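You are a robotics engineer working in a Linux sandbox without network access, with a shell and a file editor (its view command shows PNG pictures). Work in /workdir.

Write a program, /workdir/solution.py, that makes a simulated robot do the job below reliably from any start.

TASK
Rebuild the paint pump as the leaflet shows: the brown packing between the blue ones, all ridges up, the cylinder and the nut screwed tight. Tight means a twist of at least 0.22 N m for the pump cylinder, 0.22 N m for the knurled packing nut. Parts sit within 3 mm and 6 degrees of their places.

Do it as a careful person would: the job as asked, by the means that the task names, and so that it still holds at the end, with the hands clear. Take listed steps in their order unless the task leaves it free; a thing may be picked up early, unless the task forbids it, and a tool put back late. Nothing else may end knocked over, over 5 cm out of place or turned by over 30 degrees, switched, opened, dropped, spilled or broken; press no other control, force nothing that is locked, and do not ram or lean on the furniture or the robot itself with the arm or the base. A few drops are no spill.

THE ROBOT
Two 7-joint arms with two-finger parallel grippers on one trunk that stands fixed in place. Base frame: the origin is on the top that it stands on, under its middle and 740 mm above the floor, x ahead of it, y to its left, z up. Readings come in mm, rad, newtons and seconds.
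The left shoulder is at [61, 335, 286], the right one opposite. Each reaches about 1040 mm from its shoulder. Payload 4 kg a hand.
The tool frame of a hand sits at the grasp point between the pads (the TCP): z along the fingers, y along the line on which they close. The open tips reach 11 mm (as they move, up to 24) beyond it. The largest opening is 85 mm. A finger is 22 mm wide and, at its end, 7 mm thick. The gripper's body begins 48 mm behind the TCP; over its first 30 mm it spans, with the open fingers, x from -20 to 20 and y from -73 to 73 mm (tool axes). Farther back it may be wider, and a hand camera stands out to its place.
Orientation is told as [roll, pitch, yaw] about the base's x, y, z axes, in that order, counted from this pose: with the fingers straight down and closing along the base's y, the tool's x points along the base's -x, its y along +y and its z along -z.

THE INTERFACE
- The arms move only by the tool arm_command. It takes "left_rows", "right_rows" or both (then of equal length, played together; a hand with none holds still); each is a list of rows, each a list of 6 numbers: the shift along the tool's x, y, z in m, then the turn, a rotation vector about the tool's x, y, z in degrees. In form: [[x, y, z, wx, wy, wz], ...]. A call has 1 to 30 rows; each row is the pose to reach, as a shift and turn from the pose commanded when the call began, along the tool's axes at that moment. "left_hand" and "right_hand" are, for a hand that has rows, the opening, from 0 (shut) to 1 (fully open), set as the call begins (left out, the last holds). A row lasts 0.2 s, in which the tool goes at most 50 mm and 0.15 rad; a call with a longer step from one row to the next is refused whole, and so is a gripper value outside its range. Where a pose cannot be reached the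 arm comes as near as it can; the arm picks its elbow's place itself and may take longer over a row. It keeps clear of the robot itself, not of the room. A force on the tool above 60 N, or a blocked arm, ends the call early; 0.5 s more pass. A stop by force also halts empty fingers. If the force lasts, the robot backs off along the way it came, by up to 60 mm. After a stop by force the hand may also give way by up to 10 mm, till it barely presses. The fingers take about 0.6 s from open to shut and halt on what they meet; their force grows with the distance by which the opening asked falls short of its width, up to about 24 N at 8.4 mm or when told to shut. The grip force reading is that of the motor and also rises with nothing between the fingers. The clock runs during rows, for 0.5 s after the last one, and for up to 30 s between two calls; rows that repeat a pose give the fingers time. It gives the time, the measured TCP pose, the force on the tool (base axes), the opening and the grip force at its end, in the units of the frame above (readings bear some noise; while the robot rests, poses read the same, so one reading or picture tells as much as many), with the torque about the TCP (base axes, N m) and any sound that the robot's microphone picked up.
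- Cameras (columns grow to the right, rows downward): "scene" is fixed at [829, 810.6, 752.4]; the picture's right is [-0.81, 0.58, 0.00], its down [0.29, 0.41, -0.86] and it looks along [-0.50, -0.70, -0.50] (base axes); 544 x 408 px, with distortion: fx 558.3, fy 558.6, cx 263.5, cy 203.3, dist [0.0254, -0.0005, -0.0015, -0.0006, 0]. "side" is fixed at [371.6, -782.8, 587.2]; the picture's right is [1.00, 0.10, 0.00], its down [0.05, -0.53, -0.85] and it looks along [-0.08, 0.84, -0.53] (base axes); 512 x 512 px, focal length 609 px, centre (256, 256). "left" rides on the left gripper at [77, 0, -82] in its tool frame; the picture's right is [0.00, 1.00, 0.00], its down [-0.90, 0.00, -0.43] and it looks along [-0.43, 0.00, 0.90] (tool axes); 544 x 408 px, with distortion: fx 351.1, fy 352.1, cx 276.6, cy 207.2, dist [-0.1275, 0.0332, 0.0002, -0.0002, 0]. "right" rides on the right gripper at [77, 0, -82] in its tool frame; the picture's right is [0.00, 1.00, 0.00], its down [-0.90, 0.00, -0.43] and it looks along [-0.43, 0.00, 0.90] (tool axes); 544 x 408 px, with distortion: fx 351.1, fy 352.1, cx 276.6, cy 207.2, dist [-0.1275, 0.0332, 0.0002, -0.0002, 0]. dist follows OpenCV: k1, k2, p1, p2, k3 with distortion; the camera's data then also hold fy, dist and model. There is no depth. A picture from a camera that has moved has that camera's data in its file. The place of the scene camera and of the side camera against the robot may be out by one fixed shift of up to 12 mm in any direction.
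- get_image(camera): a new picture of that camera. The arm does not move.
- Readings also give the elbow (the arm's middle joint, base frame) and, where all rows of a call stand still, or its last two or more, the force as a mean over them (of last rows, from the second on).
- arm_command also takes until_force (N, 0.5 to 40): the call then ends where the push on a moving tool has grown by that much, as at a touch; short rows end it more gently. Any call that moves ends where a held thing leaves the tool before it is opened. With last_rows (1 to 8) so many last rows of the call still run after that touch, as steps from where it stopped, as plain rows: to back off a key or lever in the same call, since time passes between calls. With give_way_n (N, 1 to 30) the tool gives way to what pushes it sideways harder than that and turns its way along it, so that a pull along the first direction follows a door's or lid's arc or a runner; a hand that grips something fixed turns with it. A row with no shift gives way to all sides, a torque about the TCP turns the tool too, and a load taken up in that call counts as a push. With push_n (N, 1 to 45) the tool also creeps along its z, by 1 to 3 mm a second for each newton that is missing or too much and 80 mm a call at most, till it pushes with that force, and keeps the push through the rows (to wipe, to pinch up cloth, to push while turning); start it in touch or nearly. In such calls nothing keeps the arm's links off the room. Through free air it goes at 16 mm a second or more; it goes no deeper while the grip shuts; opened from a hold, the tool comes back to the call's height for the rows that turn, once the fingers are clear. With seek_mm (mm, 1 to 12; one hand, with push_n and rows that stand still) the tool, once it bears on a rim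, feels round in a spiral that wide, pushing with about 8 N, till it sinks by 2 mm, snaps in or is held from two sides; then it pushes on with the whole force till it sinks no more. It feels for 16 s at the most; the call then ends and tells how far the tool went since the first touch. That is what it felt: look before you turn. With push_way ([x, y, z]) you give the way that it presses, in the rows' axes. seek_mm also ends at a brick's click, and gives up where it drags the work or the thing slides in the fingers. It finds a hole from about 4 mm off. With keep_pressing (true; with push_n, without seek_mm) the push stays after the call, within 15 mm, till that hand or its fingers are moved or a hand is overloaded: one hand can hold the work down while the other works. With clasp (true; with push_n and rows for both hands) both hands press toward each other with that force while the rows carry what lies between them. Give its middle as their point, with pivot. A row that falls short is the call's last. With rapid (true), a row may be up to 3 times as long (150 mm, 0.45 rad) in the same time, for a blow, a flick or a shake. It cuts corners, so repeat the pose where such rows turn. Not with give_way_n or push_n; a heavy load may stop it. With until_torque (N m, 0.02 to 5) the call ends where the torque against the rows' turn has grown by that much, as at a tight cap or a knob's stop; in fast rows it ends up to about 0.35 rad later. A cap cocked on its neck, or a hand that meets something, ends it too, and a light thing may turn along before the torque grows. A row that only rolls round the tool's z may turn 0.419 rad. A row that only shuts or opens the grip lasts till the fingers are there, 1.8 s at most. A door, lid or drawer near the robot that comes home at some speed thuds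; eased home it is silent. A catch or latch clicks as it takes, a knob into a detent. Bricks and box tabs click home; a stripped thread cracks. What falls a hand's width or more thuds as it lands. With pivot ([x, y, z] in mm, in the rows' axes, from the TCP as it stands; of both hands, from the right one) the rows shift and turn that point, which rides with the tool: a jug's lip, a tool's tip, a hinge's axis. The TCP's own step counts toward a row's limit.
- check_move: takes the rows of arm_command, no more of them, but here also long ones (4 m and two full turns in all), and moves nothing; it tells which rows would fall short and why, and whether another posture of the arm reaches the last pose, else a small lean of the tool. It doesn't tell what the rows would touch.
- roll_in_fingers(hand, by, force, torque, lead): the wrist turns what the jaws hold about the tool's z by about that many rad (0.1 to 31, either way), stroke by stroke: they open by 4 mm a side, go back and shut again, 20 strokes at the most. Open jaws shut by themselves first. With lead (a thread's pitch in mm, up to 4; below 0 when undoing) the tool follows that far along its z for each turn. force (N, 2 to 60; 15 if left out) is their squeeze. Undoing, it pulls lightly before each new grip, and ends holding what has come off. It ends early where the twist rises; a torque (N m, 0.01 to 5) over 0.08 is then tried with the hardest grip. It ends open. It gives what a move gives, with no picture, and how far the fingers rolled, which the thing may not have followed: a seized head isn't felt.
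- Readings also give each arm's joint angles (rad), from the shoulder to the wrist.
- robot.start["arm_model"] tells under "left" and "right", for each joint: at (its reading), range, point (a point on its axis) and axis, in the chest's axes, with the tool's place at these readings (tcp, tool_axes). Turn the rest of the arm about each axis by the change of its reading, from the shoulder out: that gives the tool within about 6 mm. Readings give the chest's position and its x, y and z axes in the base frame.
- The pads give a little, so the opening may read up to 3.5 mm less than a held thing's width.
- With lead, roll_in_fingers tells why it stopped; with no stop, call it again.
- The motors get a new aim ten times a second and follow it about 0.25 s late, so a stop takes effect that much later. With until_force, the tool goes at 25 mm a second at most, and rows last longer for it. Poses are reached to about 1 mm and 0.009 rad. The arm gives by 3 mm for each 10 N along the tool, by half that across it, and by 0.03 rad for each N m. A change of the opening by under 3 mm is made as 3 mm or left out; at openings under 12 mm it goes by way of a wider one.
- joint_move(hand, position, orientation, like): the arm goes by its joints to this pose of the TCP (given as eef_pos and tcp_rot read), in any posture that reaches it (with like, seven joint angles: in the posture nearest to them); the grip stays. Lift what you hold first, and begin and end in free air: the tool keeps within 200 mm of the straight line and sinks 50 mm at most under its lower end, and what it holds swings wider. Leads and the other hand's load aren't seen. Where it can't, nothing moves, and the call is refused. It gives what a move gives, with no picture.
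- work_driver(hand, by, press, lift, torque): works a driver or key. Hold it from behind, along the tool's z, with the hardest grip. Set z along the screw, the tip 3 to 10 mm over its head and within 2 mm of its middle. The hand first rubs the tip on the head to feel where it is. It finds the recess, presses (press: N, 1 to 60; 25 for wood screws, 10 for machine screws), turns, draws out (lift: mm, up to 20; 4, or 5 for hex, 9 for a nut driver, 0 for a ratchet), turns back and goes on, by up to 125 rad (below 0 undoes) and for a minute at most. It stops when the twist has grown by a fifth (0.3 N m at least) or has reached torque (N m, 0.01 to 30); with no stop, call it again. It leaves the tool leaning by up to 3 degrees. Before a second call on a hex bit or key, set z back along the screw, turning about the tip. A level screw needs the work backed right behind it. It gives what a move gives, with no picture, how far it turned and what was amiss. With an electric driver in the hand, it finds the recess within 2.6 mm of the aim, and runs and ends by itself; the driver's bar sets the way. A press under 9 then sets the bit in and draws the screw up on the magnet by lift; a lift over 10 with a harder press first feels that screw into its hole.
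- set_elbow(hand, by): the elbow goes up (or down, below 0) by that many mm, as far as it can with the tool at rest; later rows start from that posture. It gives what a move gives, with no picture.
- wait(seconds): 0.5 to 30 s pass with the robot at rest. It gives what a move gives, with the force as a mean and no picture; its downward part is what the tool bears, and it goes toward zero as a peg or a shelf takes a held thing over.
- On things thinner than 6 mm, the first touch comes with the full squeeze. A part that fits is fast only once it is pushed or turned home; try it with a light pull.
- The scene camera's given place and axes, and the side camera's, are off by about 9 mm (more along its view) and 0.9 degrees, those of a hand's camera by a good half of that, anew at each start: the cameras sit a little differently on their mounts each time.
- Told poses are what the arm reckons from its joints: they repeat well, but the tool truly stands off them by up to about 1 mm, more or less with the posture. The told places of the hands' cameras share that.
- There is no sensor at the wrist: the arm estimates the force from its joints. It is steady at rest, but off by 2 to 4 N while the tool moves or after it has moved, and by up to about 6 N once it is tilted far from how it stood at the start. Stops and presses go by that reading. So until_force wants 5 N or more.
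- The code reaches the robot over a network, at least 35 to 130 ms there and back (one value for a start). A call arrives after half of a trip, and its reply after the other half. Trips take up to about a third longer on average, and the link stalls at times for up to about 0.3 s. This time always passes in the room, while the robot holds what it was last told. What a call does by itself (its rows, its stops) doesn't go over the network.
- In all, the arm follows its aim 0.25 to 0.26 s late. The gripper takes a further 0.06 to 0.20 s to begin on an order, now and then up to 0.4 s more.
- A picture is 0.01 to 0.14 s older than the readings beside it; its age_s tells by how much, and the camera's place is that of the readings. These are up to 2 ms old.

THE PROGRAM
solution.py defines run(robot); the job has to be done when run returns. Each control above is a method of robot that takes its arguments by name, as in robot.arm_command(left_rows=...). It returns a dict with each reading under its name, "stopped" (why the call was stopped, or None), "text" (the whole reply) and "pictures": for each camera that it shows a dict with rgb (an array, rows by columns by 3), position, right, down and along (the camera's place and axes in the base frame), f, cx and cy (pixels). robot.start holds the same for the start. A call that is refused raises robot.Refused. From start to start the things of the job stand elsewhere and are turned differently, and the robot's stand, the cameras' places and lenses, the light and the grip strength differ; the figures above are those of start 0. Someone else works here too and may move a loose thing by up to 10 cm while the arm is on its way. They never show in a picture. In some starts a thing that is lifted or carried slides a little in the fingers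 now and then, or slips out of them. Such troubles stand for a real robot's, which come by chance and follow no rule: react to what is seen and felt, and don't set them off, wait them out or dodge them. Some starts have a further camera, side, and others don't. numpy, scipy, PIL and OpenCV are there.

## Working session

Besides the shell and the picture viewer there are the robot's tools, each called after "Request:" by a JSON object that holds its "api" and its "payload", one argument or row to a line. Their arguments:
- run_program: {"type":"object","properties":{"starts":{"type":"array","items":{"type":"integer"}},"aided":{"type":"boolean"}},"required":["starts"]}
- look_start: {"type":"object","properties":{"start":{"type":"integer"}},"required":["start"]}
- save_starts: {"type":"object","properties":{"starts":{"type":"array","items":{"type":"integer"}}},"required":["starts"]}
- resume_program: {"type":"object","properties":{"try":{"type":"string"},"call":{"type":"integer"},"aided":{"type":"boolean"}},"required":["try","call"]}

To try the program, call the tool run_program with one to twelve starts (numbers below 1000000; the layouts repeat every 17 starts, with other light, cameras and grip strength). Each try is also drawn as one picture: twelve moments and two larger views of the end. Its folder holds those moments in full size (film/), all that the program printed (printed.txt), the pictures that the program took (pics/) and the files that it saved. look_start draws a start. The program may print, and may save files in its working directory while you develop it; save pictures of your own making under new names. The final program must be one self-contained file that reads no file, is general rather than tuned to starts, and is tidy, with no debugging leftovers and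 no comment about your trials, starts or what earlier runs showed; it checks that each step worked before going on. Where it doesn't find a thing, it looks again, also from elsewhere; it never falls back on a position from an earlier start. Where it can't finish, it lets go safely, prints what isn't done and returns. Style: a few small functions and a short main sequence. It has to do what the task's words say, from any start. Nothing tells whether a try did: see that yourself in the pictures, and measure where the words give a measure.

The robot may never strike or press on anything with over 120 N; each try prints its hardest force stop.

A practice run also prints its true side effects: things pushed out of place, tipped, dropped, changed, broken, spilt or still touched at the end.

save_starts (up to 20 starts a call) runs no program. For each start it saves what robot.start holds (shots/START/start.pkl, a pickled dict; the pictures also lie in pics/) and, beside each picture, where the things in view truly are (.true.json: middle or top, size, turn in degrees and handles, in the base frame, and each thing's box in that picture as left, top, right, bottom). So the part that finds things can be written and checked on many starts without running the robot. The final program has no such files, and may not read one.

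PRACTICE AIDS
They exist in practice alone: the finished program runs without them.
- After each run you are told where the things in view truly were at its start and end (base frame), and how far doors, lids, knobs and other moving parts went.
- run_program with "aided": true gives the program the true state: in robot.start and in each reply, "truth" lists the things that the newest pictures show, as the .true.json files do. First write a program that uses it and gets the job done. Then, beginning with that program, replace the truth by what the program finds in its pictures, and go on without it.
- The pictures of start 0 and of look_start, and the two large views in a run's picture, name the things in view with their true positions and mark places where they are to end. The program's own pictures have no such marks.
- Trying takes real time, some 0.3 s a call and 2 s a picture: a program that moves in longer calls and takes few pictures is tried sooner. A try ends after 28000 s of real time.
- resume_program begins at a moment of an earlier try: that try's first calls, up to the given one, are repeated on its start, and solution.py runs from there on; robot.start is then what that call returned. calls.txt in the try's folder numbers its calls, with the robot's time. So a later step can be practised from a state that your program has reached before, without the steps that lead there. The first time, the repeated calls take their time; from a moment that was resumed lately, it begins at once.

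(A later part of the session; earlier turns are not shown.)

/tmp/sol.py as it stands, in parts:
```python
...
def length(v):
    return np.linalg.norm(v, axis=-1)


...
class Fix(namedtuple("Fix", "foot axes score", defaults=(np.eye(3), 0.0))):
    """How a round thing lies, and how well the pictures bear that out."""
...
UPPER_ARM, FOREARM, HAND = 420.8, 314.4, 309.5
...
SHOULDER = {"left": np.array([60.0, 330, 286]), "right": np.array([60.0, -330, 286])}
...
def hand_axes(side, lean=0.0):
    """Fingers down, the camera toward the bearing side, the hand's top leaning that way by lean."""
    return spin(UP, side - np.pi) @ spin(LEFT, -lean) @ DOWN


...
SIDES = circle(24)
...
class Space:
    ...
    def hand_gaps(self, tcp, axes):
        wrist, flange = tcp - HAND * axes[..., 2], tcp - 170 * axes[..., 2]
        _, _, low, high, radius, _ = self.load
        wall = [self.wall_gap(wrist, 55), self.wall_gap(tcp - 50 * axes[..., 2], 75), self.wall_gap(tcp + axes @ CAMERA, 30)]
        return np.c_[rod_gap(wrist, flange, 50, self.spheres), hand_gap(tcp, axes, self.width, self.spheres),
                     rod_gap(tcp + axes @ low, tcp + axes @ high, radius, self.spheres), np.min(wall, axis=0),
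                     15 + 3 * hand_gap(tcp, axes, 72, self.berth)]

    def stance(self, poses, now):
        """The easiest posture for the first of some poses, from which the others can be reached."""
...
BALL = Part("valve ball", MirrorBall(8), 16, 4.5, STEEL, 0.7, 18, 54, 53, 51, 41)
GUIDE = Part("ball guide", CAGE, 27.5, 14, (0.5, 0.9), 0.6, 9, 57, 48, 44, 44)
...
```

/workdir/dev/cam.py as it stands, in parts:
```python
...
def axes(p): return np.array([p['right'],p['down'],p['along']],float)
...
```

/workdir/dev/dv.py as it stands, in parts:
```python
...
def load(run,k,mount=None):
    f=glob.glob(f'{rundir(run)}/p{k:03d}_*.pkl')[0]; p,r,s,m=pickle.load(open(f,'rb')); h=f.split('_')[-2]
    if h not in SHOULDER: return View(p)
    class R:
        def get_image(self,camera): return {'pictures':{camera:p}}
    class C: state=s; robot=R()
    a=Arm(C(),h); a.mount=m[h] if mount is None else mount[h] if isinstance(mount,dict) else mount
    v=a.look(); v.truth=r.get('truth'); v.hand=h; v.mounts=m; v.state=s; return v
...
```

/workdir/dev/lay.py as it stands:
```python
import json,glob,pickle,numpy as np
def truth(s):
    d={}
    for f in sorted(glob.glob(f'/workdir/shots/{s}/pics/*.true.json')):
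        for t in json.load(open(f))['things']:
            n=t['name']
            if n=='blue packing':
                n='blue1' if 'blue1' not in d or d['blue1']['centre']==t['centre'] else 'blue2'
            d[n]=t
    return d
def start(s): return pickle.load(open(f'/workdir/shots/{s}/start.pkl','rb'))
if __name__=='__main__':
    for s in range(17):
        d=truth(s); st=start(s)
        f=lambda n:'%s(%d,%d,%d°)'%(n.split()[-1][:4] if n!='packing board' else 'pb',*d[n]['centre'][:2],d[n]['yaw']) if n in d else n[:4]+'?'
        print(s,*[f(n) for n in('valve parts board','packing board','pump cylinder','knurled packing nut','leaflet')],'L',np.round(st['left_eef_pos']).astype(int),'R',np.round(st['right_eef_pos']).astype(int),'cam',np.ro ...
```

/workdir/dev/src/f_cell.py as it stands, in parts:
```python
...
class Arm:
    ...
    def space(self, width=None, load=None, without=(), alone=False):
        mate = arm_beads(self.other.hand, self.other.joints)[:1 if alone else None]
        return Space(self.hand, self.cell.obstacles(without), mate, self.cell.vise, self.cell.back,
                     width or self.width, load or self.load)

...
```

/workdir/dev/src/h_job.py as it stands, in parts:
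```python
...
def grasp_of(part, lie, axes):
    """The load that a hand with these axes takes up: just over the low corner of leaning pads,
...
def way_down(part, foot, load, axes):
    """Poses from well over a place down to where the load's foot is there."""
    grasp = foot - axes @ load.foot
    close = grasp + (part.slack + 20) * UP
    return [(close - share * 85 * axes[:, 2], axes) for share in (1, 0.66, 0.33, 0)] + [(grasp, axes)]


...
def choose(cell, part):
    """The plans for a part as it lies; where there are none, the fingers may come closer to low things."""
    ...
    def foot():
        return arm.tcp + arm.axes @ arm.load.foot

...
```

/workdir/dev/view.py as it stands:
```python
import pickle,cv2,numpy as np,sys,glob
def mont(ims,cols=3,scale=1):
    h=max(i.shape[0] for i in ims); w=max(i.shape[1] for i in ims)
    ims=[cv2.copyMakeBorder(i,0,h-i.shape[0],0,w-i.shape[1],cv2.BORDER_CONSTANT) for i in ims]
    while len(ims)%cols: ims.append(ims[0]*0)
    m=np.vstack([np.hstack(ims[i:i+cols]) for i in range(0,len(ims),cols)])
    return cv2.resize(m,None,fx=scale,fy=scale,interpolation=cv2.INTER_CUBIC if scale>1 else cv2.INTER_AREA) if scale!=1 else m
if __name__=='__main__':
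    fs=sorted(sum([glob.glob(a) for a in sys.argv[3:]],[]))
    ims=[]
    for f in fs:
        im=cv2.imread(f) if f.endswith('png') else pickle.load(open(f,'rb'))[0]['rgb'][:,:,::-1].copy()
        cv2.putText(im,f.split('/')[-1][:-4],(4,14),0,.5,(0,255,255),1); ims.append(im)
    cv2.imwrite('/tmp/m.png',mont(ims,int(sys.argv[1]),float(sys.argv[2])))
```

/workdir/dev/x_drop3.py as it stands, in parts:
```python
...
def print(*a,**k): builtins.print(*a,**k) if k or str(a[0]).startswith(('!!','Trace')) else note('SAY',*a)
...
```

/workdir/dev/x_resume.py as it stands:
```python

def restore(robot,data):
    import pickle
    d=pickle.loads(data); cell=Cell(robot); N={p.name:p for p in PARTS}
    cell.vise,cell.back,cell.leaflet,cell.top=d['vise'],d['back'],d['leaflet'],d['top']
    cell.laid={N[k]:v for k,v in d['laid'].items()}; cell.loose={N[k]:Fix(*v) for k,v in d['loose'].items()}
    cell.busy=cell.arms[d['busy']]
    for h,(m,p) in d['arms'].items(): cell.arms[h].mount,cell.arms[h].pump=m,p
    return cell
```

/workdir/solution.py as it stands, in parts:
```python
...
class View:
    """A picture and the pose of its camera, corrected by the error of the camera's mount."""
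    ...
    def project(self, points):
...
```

View /workdir/runs/050_start111/film.png

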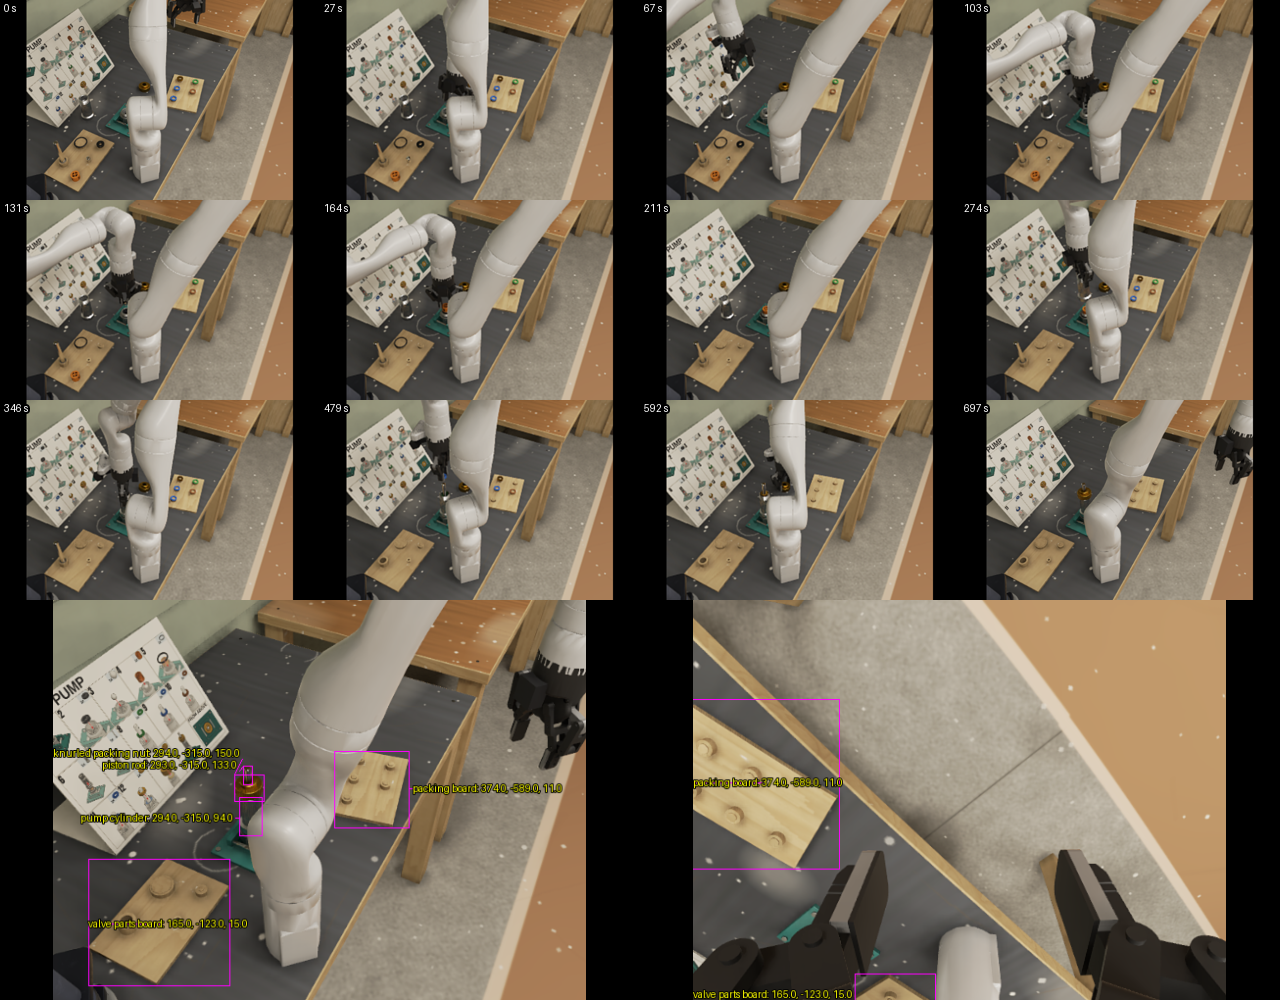

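```bash
cd /workdir && python3 - <<'E'
import sys,glob,json,cv2,numpy as np
sys.path.insert(0,'dev'); sys.path.insert(0,'.')
from view import mont
import solution as S
def crops(s,xy,z,lo,hi,half):
    out=[]
    for f in sorted(glob.glob(f'runs/050_start{s}/pics/*.png')):
        k=int(f.split('/')[-1].split('_')[0])
        if not lo<=k<=hi: continue
        d=json.load(open(f[:-4]+'.json')); d['rgb']=cv2.imread(f); v=S.View(d); p=np.array([*xy,z])
        u=v.project(p)
        if 150<np.linalg.norm(v.eye-p)<235 and np.abs(u-v.middle).max()<45 and v.eye[2]>z+140:
            im=cv2.resize(cv2.getRectSubPix(d['rgb'],(2*half,2*half),tuple(map(float,u))),(250,250),interpolation=cv2.INTER_CUBIC)
            cv2.putText(im,f'{s}:{k}',(4,14),0,.5,(0,255,255),1); out.append(im)
    return out
a=crops(103,(115,-20),55,40,135,55); b=crops(106,(294,-315),145,165,340,50); c=crops(111,(294,-315),145,165,340,50)
print(len(a),len(b),len(c))
cv2.imwrite('/tmp/m.png',mont(a+b,6,1))
E
for s in 100 101 102 103 104 105 106 107 108 109 110 111; do echo -n "$s:$(grep -c roll_in runs/050_start$s/calls.txt) "; done
```

```text
6 13 13
100:2 101:2 102:2 103:2 104:2 105:2 106:2 107:2 108:2 109:2 110:4 111:2 
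```

View /tmp/m.png

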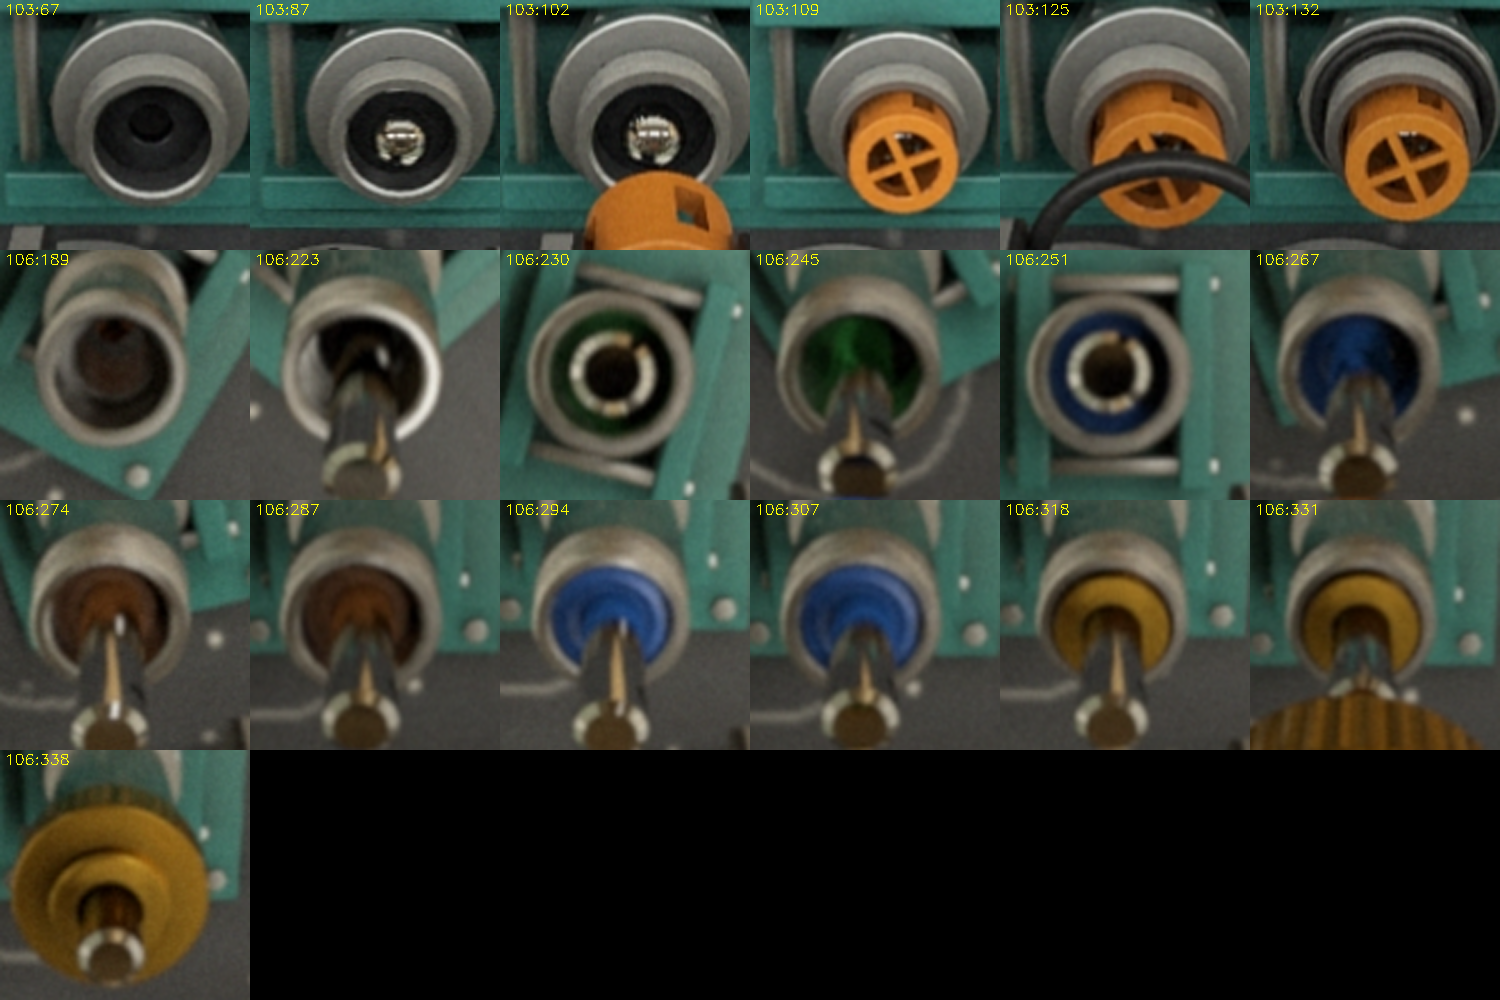

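Request:
{"api": "run_program", "payload": {
  "starts": [112,113,114,115,116,117,118,119,120,121,122,123]
}}

```text
start 112: the program ran to its end; ended at 712 s after 337 calls; force stops 0; side effects: none; picture: runs/051_start112/film.png
truly, at the start (base frame, mm): valve seat middle [236.0, -225.0, 22.0], turned 100.0 degrees; valve ball middle [248.0, -294.0, 26.0], turned 100.0 degrees; ball guide middle [261.0, -363.0, 21.0], turned 100.0 degrees; black seal middle [173.0, -262.0, 21.0], turned 100.0 degrees; piston rod middle [187.0, -351.0, 70.0], turned 100.0 degrees; green gland middle [233.0, 189.0, 22.0], turned 91.0 degrees; blue packing middle [166.0, 57.0, 21.0], turned 91.0 degrees; brown packing middle [234.0, 124.0, 21.0], turned 91.0 degrees; blue packing middle [164.0, 122.0, 21.0], turned 91.0 degrees; brass gland middle [163.0, 187.0, 23.0], turned 91.0 degrees; pump cylinder middle [-10.0, -188.0, 52.0], turned 115.0 degrees; knurled packing nut middle [84.0, 42.0, 13.0], turned 94.0 degrees; valve parts board middle [214.0, -300.0, 15.0], turned 100.0 degrees
truly, at the end (base frame, mm): valve seat middle [116.0, -70.0, 41.0], turned 157.0 degrees; valve ball middle [116.0, -70.0, 49.0], turned 85.0 degrees; ball guide middle [115.0, -70.0, 56.0], turned 130.0 degrees; black seal middle [115.0, -70.0, 40.0], turned 101.0 degrees; piston rod middle [115.0, -70.0, 133.0], turned 59.0 degrees; green gland middle [115.0, -70.0, 127.0], turned 40.0 degrees; blue packing middle [115.0, -70.0, 132.0], turned 74.0 degrees; brown packing middle [115.0, -70.0, 136.0], turned 62.0 degrees; blue packing middle [115.0, -70.0, 140.0], turned 84.0 degrees; brass gland middle [115.0, -70.0, 146.0], turned 88.0 degrees; pump cylinder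 middle [115.0, -70.0, 94.0], turned 117.0 degrees; knurled packing nut middle [115.0, -70.0, 150.0], turned 76.0 degrees
The pump is rebuilt.

start 113: the program ran to its end; ended at 1032 s after 368 calls; force stops 0; side effects: none; picture: runs/051_start113/film.png
truly, at the start (base frame, mm): valve seat middle [114.0, -237.0, 22.0], turned -64.0 degrees; valve ball middle [84.0, -174.0, 26.0], turned -64.0 degrees; ball guide middle [54.0, -111.0, 21.0], turned -64.0 degrees; black seal middle [165.0, -186.0, 21.0], turned -64.0 degrees; piston rod middle [128.0, -104.0, 70.0], turned -64.0 degrees; green gland middle [374.0, -615.0, 22.0], turned -58.0 degrees; blue packing middle [364.0, -467.0, 21.0], turned -58.0 degrees; brown packing middle [339.0, -559.0, 21.0], turned -58.0 degrees; blue packing middle [399.0, -522.0, 21.0], turned -58.0 degrees; brass gland middle [433.0, -578.0, 23.0], turned -58.0 degrees; pump cylinder middle [292.0, -121.0, 52.0], turned -58.0 degrees; knurled packing nut middle [466.0, -418.0, 13.0], turned -34.0 degrees; packing board middle [369.0, -541.0, 11.0], turned -58.0 degrees; leaflet middle [491.0, -99.0, 133.0], turned -42.0 degrees
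truly, at the end (base frame, mm): valve seat middle [293.0, -315.0, 41.0], turned -59.0 degrees; valve ball middle [293.0, -315.0, 49.0], turned -65.0 degrees; ball guide middle [117.0, -138.0, 21.0], turned -65.0 degrees; black seal middle [165.0, -186.0, 21.0], turned -64.0 degrees; piston rod middle [128.0, -104.0, 70.0], turned -64.0 degrees; green gland middle [374.0, -615.0, 22.0], turned -58.0 degrees; blue packing middle [364.0, -467.0, 21.0], turned -58.0 degrees; brown packing middle [339.0, -559.0, 21.0], turned -58.0 degrees; blue packing middle [399.0, -522.0, 21.0], turned -58.0 degrees; brass gland middle [433.0, -578.0, 23.0], turned -58.0 degrees; pump cylinder middle [292.0, -121.0, 52.0], turned -58.0 degrees; knurled packing nut middle [466.0, -418.0, 13.0], turned -34.0 degrees; valve parts board middle [116.0, -159.0, 15.0], turned -64.0 degrees
Looking again: the part slipped out of the left hand.
Looking again: the ball guide is not where it was.
Looking again: no hand can take the ball guide where it seems to lie.
Looking again: no hand can take the ball guide where it seems to lie.
Looking again: no hand can take the ball guide where it seems to lie.
Stopped: the ball guide is not to be found. Not done: ball guide, black seal, pump cylinder, piston rod, green gland, lower blue packing, brown packing, upper blue packing, brass gland, packing nut.

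start 114: the program ran to its end; ended at 692 s after 346 calls; force stops 0; side effects: none; picture: runs/051_start114/film.png
truly, at the start (base frame, mm): valve seat middle [232.0, -202.0, 22.0], turned 92.0 degrees; valve ball middle [235.0, -272.0, 26.0], turned 92.0 degrees; ball guide middle [237.0, -342.0, 21.0], turned 92.0 degrees; black seal middle [165.0, -229.0, 21.0], turned 92.0 degrees; piston rod middle [166.0, -319.0, 70.0], turned 92.0 degrees; green gland middle [235.0, 213.0, 22.0], turned 117.0 degrees; blue packing middle [231.0, 66.0, 21.0], turned 117.0 degrees; brown packing middle [264.0, 155.0, 21.0], turned 117.0 degrees; blue packing middle [202.0, 124.0, 21.0], turned 117.0 degrees; brass gland middle [172.0, 182.0, 23.0], turned 117.0 degrees; pump cylinder middle [-2.0, -120.0, 52.0], turned 97.0 degrees; knurled packing nut middle [62.0, 95.0, 13.0], turned 116.0 degrees; valve parts board middle [200.0, -273.0, 15.0], turned 92.0 degrees; packing board middle [233.0, 139.0, 11.0], turned 117.0 degrees
truly, at the end (base frame, mm): valve seat middle [115.0, -20.0, 41.0], turned -135.0 degrees; ball guide middle [116.0, -20.0, 56.0], turned 62.0 degrees; black seal middle [114.0, -20.0, 40.0], turned 120.0 degrees; piston rod middle [115.0, -20.0, 133.0], turned 62.0 degrees; green gland middle [115.0, -20.0, 127.0], turned 151.0 degrees; blue packing middle [115.0, -20.0, 132.0], turned 150.0 degrees; brown packing middle [114.0, -20.0, 136.0], turned 152.0 degrees; blue packing middle [115.0, -20.0, 140.0], turned 147.0 degrees; brass gland middle [114.0, -20.0, 146.0], turned 122.0 degrees; pump cylinder middle [115.0, -20.0, 94.0], turned 114.0 degrees; knurled packing nut middle [115.0, -20.0, 150.0], turned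 82.0 degrees; valve parts board middle [200.0, -273.0, 15.0], turned 92.0 degrees
The pump is rebuilt.

start 115: the program ran to its end; ended at 799 s after 371 calls; force stops 0; side effects: none; picture: runs/051_start115/film.png
truly, at the start (base frame, mm): valve seat middle [202.0, -68.0, 22.0], turned 126.0 degrees; valve ball middle [243.0, -125.0, 26.0], turned 126.0 degrees; ball guide middle [283.0, -182.0, 21.0], turned 126.0 degrees; black seal middle [161.0, -128.0, 21.0], turned 126.0 degrees; piston rod middle [212.0, -202.0, 70.0], turned 126.0 degrees; green gland middle [265.0, 350.0, 22.0], turned 98.0 degrees; blue packing middle [214.0, 211.0, 21.0], turned 98.0 degrees; brown packing middle [274.0, 286.0, 21.0], turned 98.0 degrees; blue packing middle [205.0, 276.0, 21.0], turned 98.0 degrees; brass gland middle [196.0, 340.0, 23.0], turned 98.0 degrees; pump cylinder middle [-26.0, -148.0, 52.0], turned 120.0 degrees; knurled packing nut middle [58.0, 213.0, 13.0], turned 82.0 degrees; valve parts board middle [214.0, -145.0, 15.0], turned 126.0 degrees; packing board middle [240.0, 281.0, 11.0], turned 98.0 degrees
truly, at the end (base frame, mm): valve seat middle [115.0, 30.0, 41.0], turned -154.0 degrees; valve ball middle [115.0, 30.0, 49.0], turned 153.0 degrees; ball guide middle [115.0, 30.0, 56.0], turned 171.0 degrees; black seal middle [115.0, 30.0, 40.0], turned -115.0 degrees; piston rod middle [115.0, 30.0, 133.0], turned 150.0 degrees; green gland middle [115.0, 30.0, 127.0], turned 92.0 degrees; blue packing middle [115.0, 30.0, 132.0], turned 98.0 degrees; brown packing middle [115.0, 29.0, 136.0], turned 120.0 degrees; blue packing middle [115.0, 30.0, 140.0], turned 96.0 degrees; brass gland middle [115.0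, 29.0, 146.0], turned 104.0 degrees; pump cylinder middle [115.0, 30.0, 94.0], turned 153.0 degrees; knurled packing nut middle [115.0, 30.0, 150.0], turned 49.0 degrees
Looking again: the part slipped out of the left hand.
Looking again: the packing nut is not where it was.
The pump is rebuilt.

start 116: the program ran to its end; ended at 676 s after 322 calls; force stops 0; side effects: none; picture: runs/051_start116/film.png
truly, at the start (base frame, mm): valve seat middle [262.0, -147.0, 22.0], turned 99.0 degrees; valve ball middle [273.0, -216.0, 26.0], turned 99.0 degrees; ball guide middle [284.0, -286.0, 21.0], turned 99.0 degrees; black seal middle [199.0, -183.0, 21.0], turned 99.0 degrees; piston rod middle [211.0, -272.0, 70.0], turned 99.0 degrees; green gland middle [248.0, 279.0, 22.0], turned 109.0 degrees; blue packing middle [223.0, 134.0, 21.0], turned 109.0 degrees; brown packing middle [269.0, 218.0, 21.0], turned 109.0 degrees; blue packing middle [202.0, 195.0, 21.0], turned 109.0 degrees; brass gland middle [181.0, 257.0, 23.0], turned 109.0 degrees; pump cylinder middle [48.0, -162.0, 52.0], turned 107.0 degrees; valve parts board middle [238.0, -222.0, 15.0], turned 99.0 degrees; packing board middle [235.0, 207.0, 11.0], turned 109.0 degrees
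truly, at the end (base frame, mm): valve seat middle [115.0, 30.0, 41.0], turned -118.0 degrees; valve ball middle [115.0, 30.0, 49.0], turned 159.0 degrees; ball guide middle [115.0, 30.0, 56.0], turned 84.0 degrees; black seal middle [116.0, 30.0, 40.0], turned -126.0 degrees; piston rod middle [115.0, 30.0, 133.0], turned 99.0 degrees; green gland middle [115.0, 30.0, 127.0], turned 135.0 degrees; blue packing middle [116.0, 30.0, 132.0], turned 124.0 degrees; brown packing middle [115.0, 29.0, 136.0], turned 141.0 degrees; blue packing middle [115.0, 30.0, 140.0], turned 110.0 degrees; brass gland middle [115.0, 30.0, 146.0], turned 110.0 degrees; pump cylinder middle [115.0, 30.0, 94.0], turned 92.0 degrees; knurled packing nut middle [115.0, 30.0, 150.0], turned -1.0 degrees; valve parts board middle [238.0, -222.0, 15.0], turned 99.0 degrees
The pump is rebuilt.

start 117: the program ran to its end; ended at 824 s after 380 calls; force stops 0; side effects: none; picture: runs/051_start117/film.png
truly, at the start (base frame, mm): valve seat middle [247.0, -242.0, 22.0], turned 91.0 degrees; valve ball middle [249.0, -312.0, 26.0], turned 91.0 degrees; ball guide middle [251.0, -382.0, 21.0], turned 91.0 degrees; black seal middle [180.0, -269.0, 21.0], turned 91.0 degrees; piston rod middle [180.0, -359.0, 70.0], turned 91.0 degrees; green gland middle [297.0, 175.0, 22.0], turned 89.0 degrees; blue packing middle [224.0, 46.0, 21.0], turned 89.0 degrees; brown packing middle [296.0, 110.0, 21.0], turned 89.0 degrees; blue packing middle [226.0, 111.0, 21.0], turned 89.0 degrees; brass gland middle [227.0, 176.0, 23.0], turned 89.0 degrees; pump cylinder middle [17.0, -172.0, 52.0], turned 78.0 degrees; knurled packing nut middle [88.0, 114.0, 13.0], turned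 71.0 degrees; valve parts board middle [214.0, -313.0, 15.0], turned 91.0 degrees; packing board middle [261.0, 111.0, 11.0], turned 89.0 degrees
truly, at the end (base frame, mm): valve seat middle [115.0, -70.0, 41.0], turned 151.0 degrees; valve ball middle [115.0, -70.0, 49.0], turned 76.0 degrees; ball guide middle [115.0, -70.0, 56.0], turned 136.0 degrees; black seal middle [115.0, -70.0, 40.0], turned 76.0 degrees; piston rod middle [115.0, -70.0, 133.0], turned 61.0 degrees; green gland middle [115.0, -71.0, 127.0], turned 52.0 degrees; blue packing middle [115.0, -70.0, 132.0], turned 72.0 degrees; brown packing middle [115.0, -71.0, 136.0], turned 43.0 degrees; blue packing middle [115.0, -70.0, 140.0], turned 58.0 degrees; brass gland middle [115.0, -70.0, 146.0], turned 33.0 degrees; pump cylinder middle [115.0, -70.0, 94.0], turned 81.0 degrees; knurled packing nut middle [115.0, -70.0, 150.0], turned 40.0 degrees
Looking again: the part slipped out of the left hand.
The pump is rebuilt.

start 118: the program ran to its end; ended at 777 s after 366 calls; force stops 0; side effects: none; picture: runs/051_start118/film.png
truly, at the start (base frame, mm): valve seat middle [231.0, -258.0, 22.0], turned 107.0 degrees; valve ball middle [251.0, -325.0, 26.0], turned 107.0 degrees; ball guide middle [270.0, -392.0, 21.0], turned 107.0 degrees; black seal middle [173.0, -301.0, 21.0], turned 107.0 degrees; piston rod middle [196.0, -388.0, 70.0], turned 107.0 degrees; green gland middle [207.0, 228.0, 22.0], turned 102.0 degrees; blue packing middle [165.0, 87.0, 21.0], turned 102.0 degrees; brown packing middle [220.0, 165.0, 21.0], turned 102.0 degrees; blue packing middle [152.0, 150.0, 21.0], turned 102.0 degrees; brass gland middle [139.0, 214.0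, 23.0], turned 102.0 degrees; pump cylinder middle [-23.0, -207.0, 52.0], turned 88.0 degrees; knurled packing nut middle [-2.0, 122.0, 13.0], turned 91.0 degrees; valve parts board middle [217.0, -335.0, 15.0], turned 107.0 degrees
truly, at the end (base frame, mm): valve seat middle [115.0, -70.0, 41.0], turned 149.0 degrees; valve ball middle [115.0, -70.0, 49.0], turned 92.0 degrees; ball guide middle [115.0, -70.0, 56.0], turned 41.0 degrees; black seal middle [115.0, -70.0, 40.0], turned 77.0 degrees; piston rod middle [115.0, -70.0, 133.0], turned 106.0 degrees; green gland middle [115.0, -70.0, 127.0], turned 104.0 degrees; blue packing middle [115.0, -70.0, 132.0], turned 85.0 degrees; brown packing middle [115.0, -70.0, 136.0], turned 85.0 degrees; blue packing middle [115.0, -70.0, 140.0], turned 103.0 degrees; brass gland middle [115.0, -70.0, 146.0], turned 106.0 degrees; pump cylinder middle [115.0, -70.0, 94.0], turned 90.0 degrees; knurled packing nut middle [115.0, -70.0, 150.0], turned 24.0 degrees; valve parts board middle [217.0, -335.0, 15.0], turned 106.0 degrees
Looking again: the ball guide is not where it was.
The pump is rebuilt.

start 119: the program ran to its end; ended at 658 s after 329 calls; force stops 0; side effects: none; picture: runs/051_start119/film.png
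truly, at the start (base frame, mm): valve seat middle [306.0, -144.0, 22.0], turned 80.0 degrees; valve ball middle [294.0, -213.0, 26.0], turned 80.0 degrees; ball guide middle [282.0, -282.0, 21.0], turned 80.0 degrees; black seal middle [235.0, -157.0, 21.0], turned 80.0 degrees; piston rod middle [217.0, -245.0, 70.0], turned 80.0 degrees; green gland middle [302.0, 171.0, 22.0], turned 87.0 degrees; blue packing middle [224.0, 45.0, 21.0], turned 87.0 degrees; brown packing middle [298.0, 106.0, 21.0], turned 87.0 degrees; blue packing middle [228.0, 110.0, 21.0], turned 87.0 degrees; brass gland middle [232.0, 174.0, 23.0], turned 87.0 degrees; pump cylinder middle [-21.0, -145.0, 52.0], turned 69.0 degrees; knurled packing nut middle [48.0, 109.0, 13.0], turned 65.0 degrees; packing board middle [263.0, 108.0, 11.0], turned 87.0 degrees; valve parts board middle [260.0, -207.0, 15.0], turned 80.0 degrees
truly, at the end (base frame, mm): valve seat middle [115.0, -69.0, 41.0], turned 151.0 degrees; valve ball middle [115.0, -69.0, 49.0], turned 65.0 degrees; ball guide middle [115.0, -70.0, 56.0], turned 80.0 degrees; black seal middle [115.0, -70.0, 40.0], turned 149.0 degrees; piston rod middle [116.0, -70.0, 133.0], turned 66.0 degrees; green gland middle [115.0, -70.0, 127.0], turned 29.0 degrees; blue packing middle [115.0, -70.0, 132.0], turned 71.0 degrees; brown packing middle [115.0, -70.0, 136.0], turned 41.0 degrees; blue packing middle [116.0, -70.0, 140.0], turned 56.0 degrees; brass gland middle [115.0, -70.0, 146.0], turned 40.0 degrees; pump cylinder middle [115.0, -70.0, 94.0], turned 86.0 degrees; knurled packing nut middle [115.0, -70.0, 150.0], turned 15.0 degrees
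The pump is rebuilt.

start 120: the program ran to its end; ended at 796 s after 412 calls; force stops 0; side effects: none; picture: runs/051_start120/film.png
truly, at the start (base frame, mm): valve seat middle [263.0, -135.0, 22.0], turned 97.0 degrees; valve ball middle [272.0, -205.0, 26.0], turned 97.0 degrees; ball guide middle [280.0, -274.0, 21.0], turned 97.0 degrees; black seal middle [199.0, -168.0, 21.0], turned 97.0 degrees; piston rod middle [208.0, -258.0, 70.0], turned 97.0 degrees; green gland middle [256.0, 266.0, 22.0], turned 95.0 degrees; blue packing middle [197.0, 131.0, 21.0], turned 95.0 degrees; brown packing middle [262.0, 201.0, 21.0], turned 95.0 degrees; blue packing middle [192.0, 195.0, 21.0], turned 95.0 degrees; brass gland middle [186.0, 260.0, 23.0], turned 95.0 degrees; pump cylinder middle [36.0, -210.0, 52.0], turned 58.0 degrees; knurled packing nut middle [8.0, 90.0, 13.0], turned 88.0 degrees; valve parts board middle [237.0, -209.0, 15.0], turned 97.0 degrees; packing board middle [227.0, 198.0, 11.0], turned 95.0 degrees
truly, at the end (base frame, mm): valve seat middle [115.0, -20.0, 41.0], turned 102.0 degrees; valve ball middle [115.0, -20.0, 49.0], turned 142.0 degrees; ball guide middle [115.0, -20.0, 56.0], turned 68.0 degrees; black seal middle [114.0, -20.0, 40.0], turned -32.0 degrees; piston rod middle [115.0, -20.0, 133.0], turned 96.0 degrees; green gland middle [115.0, -20.0, 127.0], turned 95.0 degrees; blue packing middle [115.0, -20.0, 132.0], turned 96.0 degrees; brown packing middle [116.0, -20.0, 136.0], turned 104.0 degrees; blue packing middle [116.0, -21.0, 140.0], turned 91.0 degrees; brass gland middle [115.0, -20.0, 146.0], turned 93.0 degrees; pump cylinder middle [115.0, -20.0, 94.0], turned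 120.0 degrees; knurled packing nut middle [115.0, -20.0, 150.0], turned 31.0 degrees
Trying another way: the black seal does not go in.
The pump is rebuilt.

start 121: the program ran to its end; ended at 699 s after 326 calls; force stops 0; side effects: none; picture: runs/051_start121/film.png
truly, at the start (base frame, mm): valve seat middle [288.0, -166.0, 22.0], turned 83.0 degrees; valve ball middle [280.0, -235.0, 26.0], turned 83.0 degrees; ball guide middle [271.0, -305.0, 21.0], turned 83.0 degrees; black seal middle [218.0, -182.0, 21.0], turned 83.0 degrees; piston rod middle [205.0, -271.0, 70.0], turned 83.0 degrees; green gland middle [244.0, 249.0, 22.0], turned 97.0 degrees; blue packing middle [190.0, 111.0, 21.0], turned 97.0 degrees; brown packing middle [252.0, 184.0, 21.0], turned 97.0 degrees; blue packing middle [182.0, 176.0, 21.0], turned 97.0 degrees; brass gland middle [175.0, 241.0, 23.0], turned 97.0 degrees; pump cylinder middle [4.0, -193.0, 52.0], turned 55.0 degrees; knurled packing nut middle [50.0, 88.0, 13.0], turned 81.0 degrees; packing board middle [217.0, 180.0, 11.0], turned 97.0 degrees; valve parts board middle [245.0, -231.0, 15.0], turned 83.0 degrees
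truly, at the end (base frame, mm): valve seat middle [115.0, -70.0, 41.0], turned 148.0 degrees; valve ball middle [115.0, -70.0, 49.0], turned 68.0 degrees; ball guide middle [115.0, -70.0, 56.0], turned 53.0 degrees; black seal middle [115.0, -71.0, 40.0], turned 38.0 degrees; piston rod middle [115.0, -70.0, 133.0], turned 83.0 degrees; green gland middle [115.0, -70.0, 127.0], turned 116.0 degrees; blue packing middle [115.0, -70.0, 132.0], turned 98.0 degrees; brown packing middle [115.0, -70.0, 136.0], turned 97.0 degrees; blue packing middle [115.0, -70.0, 140.0], turned 95.0 degrees; brass gland middle [115.0, -71.0, 146.0], turned 99.0 degrees; pump cylinder middle [115.0, -70.0, 94.0], turned 64.0 degrees; knurled packing nut middle [115.0, -70.0, 150.0], turned 47.0 degrees
The pump is rebuilt.

start 122: the program ran to its end; ended at 749 s after 364 calls; force stops 0; side effects: none; picture: runs/051_start122/film.png
truly, at the start (base frame, mm): valve seat middle [135.0, -234.0, 22.0], turned -39.0 degrees; valve ball middle [80.0, -190.0, 26.0], turned -39.0 degrees; ball guide middle [26.0, -146.0, 21.0], turned -39.0 degrees; black seal middle [158.0, -166.0, 21.0], turned -39.0 degrees; piston rod middle [89.0, -108.0, 70.0], turned -39.0 degrees; green gland middle [412.0, -603.0, 22.0], turned -38.0 degrees; blue packing middle [352.0, -468.0, 21.0], turned -38.0 degrees; brown packing middle [361.0, -563.0, 21.0], turned -38.0 degrees; blue packing middle [404.0, -508.0, 21.0], turned -38.0 degrees; brass gland middle [455.0, -548.0, 23.0], turned -38.0 degrees; pump cylinder middle [313.0, -151.0, 52.0], turned -28.0 degrees; knurled packing nut middle [518.0, -347.0, 13.0], turned -62.0 degrees; packing board middle [382.0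, -536.0, 11.0], turned -38.0 degrees; leaflet middle [427.0, -31.0, 133.0], turned -50.0 degrees
truly, at the end (base frame, mm): valve seat middle [294.0, -314.0, 41.0], turned -15.0 degrees; valve ball middle [294.0, -314.0, 49.0], turned -9.0 degrees; ball guide middle [294.0, -315.0, 56.0], turned -163.0 degrees; black seal middle [293.0, -315.0, 40.0], turned -38.0 degrees; piston rod middle [294.0, -314.0, 133.0], turned -100.0 degrees; green gland middle [294.0, -315.0, 127.0], turned 9.0 degrees; blue packing middle [294.0, -314.0, 132.0], turned 7.0 degrees; brown packing middle [294.0, -314.0, 136.0], turned 17.0 degrees; blue packing middle [294.0, -315.0, 140.0], turned -11.0 degrees; brass gland middle [294.0, -314.0, 146.0], turned -11.0 degrees; pump cylinder middle [294.0, -315.0, 94.0], turned -72.0 degrees; knurled packing nut middle [294.0, -315.0, 150.0], turned -90.0 degrees; leaflet middle [427.0, -31.0, 133.0], turned -50.0 degrees
Looking again: the part slipped out of the left hand.
The pump is rebuilt.

start 123: the program ran to its end; ended at 652 s after 323 calls; force stops 0; side effects: none; picture: runs/051_start123/film.png
truly, at the start (base frame, mm): valve seat middle [144.0, -212.0, 22.0], turned -40.0 degrees; valve ball middle [90.0, -167.0, 26.0], turned -40.0 degrees; ball guide middle [36.0, -123.0, 21.0], turned -40.0 degrees; black seal middle [168.0, -144.0, 21.0], turned -40.0 degrees; piston rod middle [100.0, -85.0, 70.0], turned -40.0 degrees; green gland middle [396.0, -578.0, 22.0], turned -44.0 degrees; blue packing middle [352.0, -437.0, 21.0], turned -44.0 degrees; brown packing middle [349.0, -533.0, 21.0], turned -44.0 degrees; blue packing middle [398.0, -483.0, 21.0], turned -44.0 degrees;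 brass gland middle [445.0, -528.0, 23.0], turned -44.0 degrees; pump cylinder middle [269.0, -99.0, 52.0], turned -52.0 degrees; knurled packing nut middle [450.0, -383.0, 13.0], turned -76.0 degrees; packing board middle [374.0, -508.0, 11.0], turned -44.0 degrees
truly, at the end (base frame, mm): valve seat middle [294.0, -314.0, 41.0], turned -46.0 degrees; valve ball middle [294.0, -314.0, 49.0], turned -40.0 degrees; ball guide middle [293.0, -314.0, 56.0], turned -15.0 degrees; black seal middle [293.0, -315.0, 40.0], turned -39.0 degrees; piston rod middle [294.0, -315.0, 133.0], turned -115.0 degrees; green gland middle [293.0, -315.0, 127.0], turned 11.0 degrees; blue packing middle [293.0, -315.0, 132.0], turned -44.0 degrees; blue packing middle [294.0, -315.0, 140.0], turned -45.0 degrees; brass gland middle [293.0, -315.0, 146.0], turned -45.0 degrees; pump cylinder middle [293.0, -315.0, 94.0], turned -107.0 degrees; knurled packing nut middle [293.0, -315.0, 150.0], turned -111.0 degrees
The pump is rebuilt.
```

```bash
cd /workdir && ls runs/051_start113/pics/*.png | sed 's/.*\///' | tr '\n' ' ' | cut -c1-700; echo; cat dev/tplan.py | head -70; ls runs/047_start79/cell*
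```

```text
000_left.png 000_right.png 000_scene.png 000_side.png 002_right.png 005_right.png 007_right.png 011_right.png 014_right.png 016_right.png 019_right.png 021_right.png 024_right.png 030_left.png 032_left.png 035_left.png 038_left.png 040_left.png 043_left.png 047_left.png 049_left.png 060_left.png 063_left.png 067_left.png 069_left.png 075_left.png 078_left.png 085_left.png 089_left.png 091_left.png 107_left.png 110_left.png 112_left.png 118_left.png 120_left.png 124_left.png 129_left.png 131_left.png 133_left.png 137_left.png 139_left.png 143_left.png 145_left.png 149_left.png 152_left.png 154_left.png 159_left.png 161_left.png 166_left.png 168_left.png 170_left.png 174_left.png 176_left.png 

import sys,time; sys.path.insert(0,'/workdir'); sys.path.insert(0,'/workdir/dev')
from solution import *
from lay import *
np.set_printoptions(precision=2,suppress=True,linewidth=200)
B=[3,4,5,7,9,11]
HY={0:-69.5,1:0,2:-75,6:25,8:-65,10:-65,12:-10,13:35,14:-5,15:-65,16:-75}
VB={3:(120,-150,-35),4:(113,-141,-40),5:(170,-85,-75),7:(90,-155,-45),9:(170,-115,-45),11:(110,-125,-72)}
NAMES=dict(zip(PARTS,['valve seat','valve ball','ball guide','black seal','pump cylinder','piston rod','green gland','blue1','brown packing','blue2','brass gland','knurled packing nut']))
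Z=dict(zip(PARTS,[19,18,9,19,0,9,19,19,19,19,19,0]))
class Fake:
    Refused=KeyError
    def __init__(s,st): s.start=dict(st); s.s=s.start; s.n=0; s.log=[]; s.path=0
    def joint_move(s,hand,position,like,orientation):
        s.path+=np.abs(np.array(like)-s.s[hand+'_joint angles']).max()
        s.s={**s.s,hand+'_eef_pos':position,hand+'_joint angles':like,hand+'_tcp_rot':orientation}; s.n+=1; s.log.append(like); s.s['stopped']=None; return s.s
def leaflet(c,yaw,back):
    al=toward(yaw); b=np.cross(UP,al); b*=np.sign(b@back)
    return np.vstack([beads(at(c+b*(-96+z*.58+12)-al*205,z),at(c+b*(-96+z*.58+12)+al*205,z),16) for z in np.arange(0,266,26.)])
def world(s):
    d=truth(s); r=Fake(start(s)); c=Cell(r)
    c.vise=np.array([292,-315,0.]) if s in B else np.array([116,HY[s],0.]); c.back=toward(np.pi/4) if s in B else -AHEAD
    lf=d.get('leaflet',{'centre':[-181,c.vise[1],0],'yaw':90}); c.leaflet=leaflet(np.array(lf['centre'],float),np.radians(lf['yaw']),c.back)
    for p in PARTS:
        if NAMES[p] in d: c.laid[p]=at(d[NAMES[p]]['centre'],Z[p]); c.loose[p]=Fix(c.laid[p])
    return r,c
if __name__=='__main__':
  for s in map(int,sys.argv[1:]):
    r,c=world(s); last=None; print('start',s,[p.name for p in PARTS if p not in c.loose]); t=time.time()
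    for arm in (c.arms['right'],c.arms['left']):
        arm.other.park() if arm.hand=='left' else 0; n=r.n
        st=arm.stances(arm.space(),lambda ax:[(at(c.vise,200),ax)],(0,-.2,.2)); r.log=[]; st=arm.travel(st); c.busy=arm
    for p in PARTS:
        if p not in c.loose: continue
        try:
            arm,lean,sides,_=plans(c,p)[0]; n=r.n; out=''
            arm.other.park()
            if r.n>n: out+=f' park {arm.other.tcp.round()} n{r.n-n}'; n=r.n
            sts,load=grasps(arm,p,lean,sides)
            c.busy=arm; r.s[arm.hand+'_gripper_width']=p.opening
            st=arm.travel(sts); n1=r.n-n; n=r.n; c.loose.pop(p); held=arm.load=load
            r.s[arm.hand+'_gripper_width']=p.width
            s2=arm.travel(arm.stances(arm.space(p.opening,without=[HOUSING]),lambda ax:place_way(p,c.vise,held,ax),[lean])); arm.load=NO_LOAD
            c.top=max(c.top,p.home+p.shape.height)
            s3=arm.space().stance([(s2.tcp+40*UP,s2.axes)],arm.joints)
            if s3.cost<np.inf: arm.swing(s3.joints,s3.tcp,s3.axes); r.n-=1
            if st.cost+s2.cost>8 or st is not sts[0] or n1>2 or r.n-n>2 or abs(lean)>.01 or out: print(f'  {p.name[-10:]:10s} {arm.hand[0]} lean {lean:.2f} pick {st.cost:.1f} n{n1}',f'place {s2.cost:.1f} n{r.n-n}',out)
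        except Trouble as e: print('  !!',p.name,e); c.loose.pop(p,0)
    print('  time',round(time.time()-t),'path',round(r.path))
runs/047_start79/cell_00_33.pkl
runs/047_start79/cell_01_52.pkl
runs/047_start79/cell_02_205.pkl
runs/047_start79/cell_03_226.pkl
runs/047_start79/cell_04_245.pkl
runs/047_start79/cell_05_354.pkl
```

View /workdir/runs/051_start113/film.png

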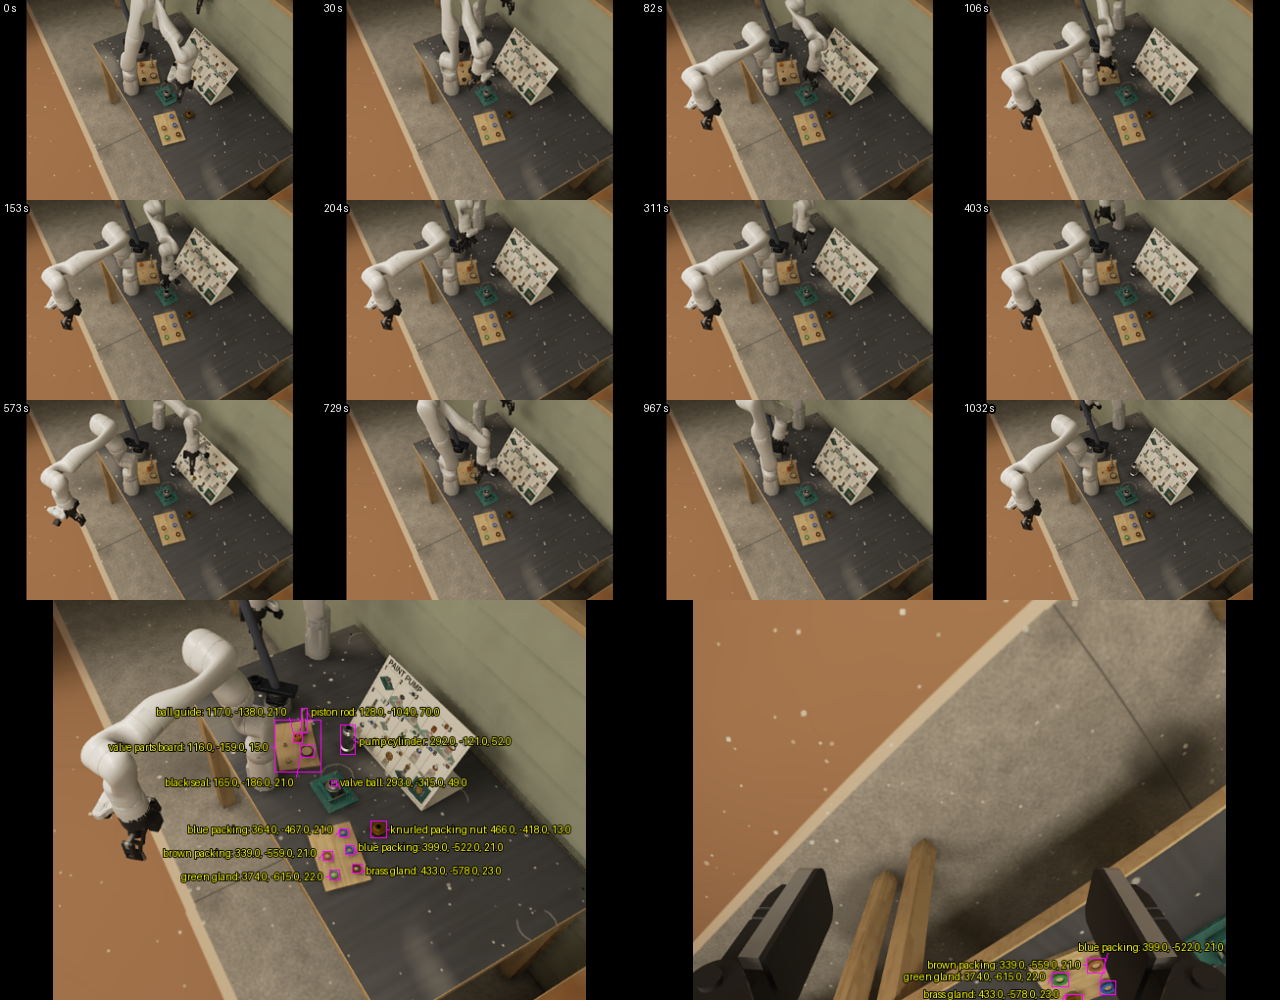

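```bash
cd /workdir && cat > /tmp/g1.py <<'E'
import sys; sys.path.insert(0,'dev')
from dv import *
from lay import start
exec(open('dev/x_resume.py').read())
class R: pass
r=R(); r.start=start(11)
c=restore(r,open('runs/047_start79/cell_02_205.pkl','rb').read())
c.loose.pop(BALL,0); print({p.name:f.foot.round() for p,f in c.loose.items()})
c.loose[GUIDE]=Fix(np.array([117-3.,-138,9]))
print(len(choose(c,GUIDE)))
part=GUIDE; lie=c.loose[part]
for m in (8,0):
  c.margin=m
  for arm in c.arms.values():
    for lean in (0,.24,.36,.5,.7,-.36,-.5,-.75):
        best=None
        for side in SIDES:
            ax=hand_axes(side,lean); load=grasp_of(part,lie,ax); sp=arm.space(part.opening,load,[part],True)
            poses=way_down(part,lie.foot,load,ax); tcp,axes=(np.array(k) for k in zip(*poses))
            g=sp.hand_gaps(tcp,axes); g[1:][-2:,2]=30; spans=length(tcp-HAND*axes[...,2]-SHOULDER[arm.hand])
            k=g.min()
            if best is None or k>best[0]: best=(k,side,g.min(axis=0),spans.min(),spans.max(),sp.stance(poses,arm.joints).cost)
        if m==0: print(m,arm.hand,lean,round(np.degrees(best[1])),best[2].round(),round(best[3]),round(best[4]),best[5])
E
python3 /tmp/g1.py; python3 dev/view.py 4 0.7 "runs/051_start113/pics/1[01][0-9]_left.png"
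```

```text
{'ball guide': array([  54., -112.,    9.]), 'black seal': array([ 165., -186.,   19.]), 'piston rod': array([ 127., -104.,    9.]), 'green gland': array([ 373., -615.,   19.]), 'lower blue packing': array([ 363., -468.,   19.]), 'brown packing': array([ 338., -560.,   19.]), 'upper blue packing': array([ 398., -523.,   19.]), 'brass gland': array([ 432., -578.,   19.]), 'pump cylinder': array([ 291., -120.,    0.]), 'packing nut': array([ 464., -419.,    0.])}
1
0 left 0 225 [ 40.  -7.  13. 345. 132.] 476 506 inf
0 left 0.24 225 [ 45.   5.  19. 402.   8.] 522 561 25.259038123714127
0 left 0.36 210 [ 42.  -0.  21. 434.  85.] 527 565 inf
0 left 0.5 210 [ 34.   0.  24. 443.  85.] 550 591 inf
0 left 0.7 210 [ 37.   3.  28. 455.  60.] 585 630 inf
0 left -0.36 45 [ 20.   5.  22. 419.  54.] 548 590 inf
0 left -0.5 105 [  1.   1.  24. 430.  23.] 622 676 inf
0 left -0.75 30 [ 38.   3.  29. 458.  59.] 594 640 inf
0 right 0 225 [ 40.  -7.  13. 345. 195.] 211 271 inf
0 right 0.24 255 [ 37.   6.  19. 395. 195.] 143 205 inf
0 right 0.36 225 [ 24.   1.  22. 434. 195.] 129 192 inf
0 right 0.5 285 [  5.   1.  24. 430. 195.] 109 173 inf
0 right 0.7 210 [ 37.   3.  28. 455. 195.] 153 205 inf
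0 right -0.36 60 [  7.   7.  23. 420. 195.] 111 177 inf
0 right -0.5 45 [  2.   5.  25. 437. 195.] 106 170 inf
0 right -0.75 30 [ 38.   3.  29. 458. 195.] 160 209 inf
```

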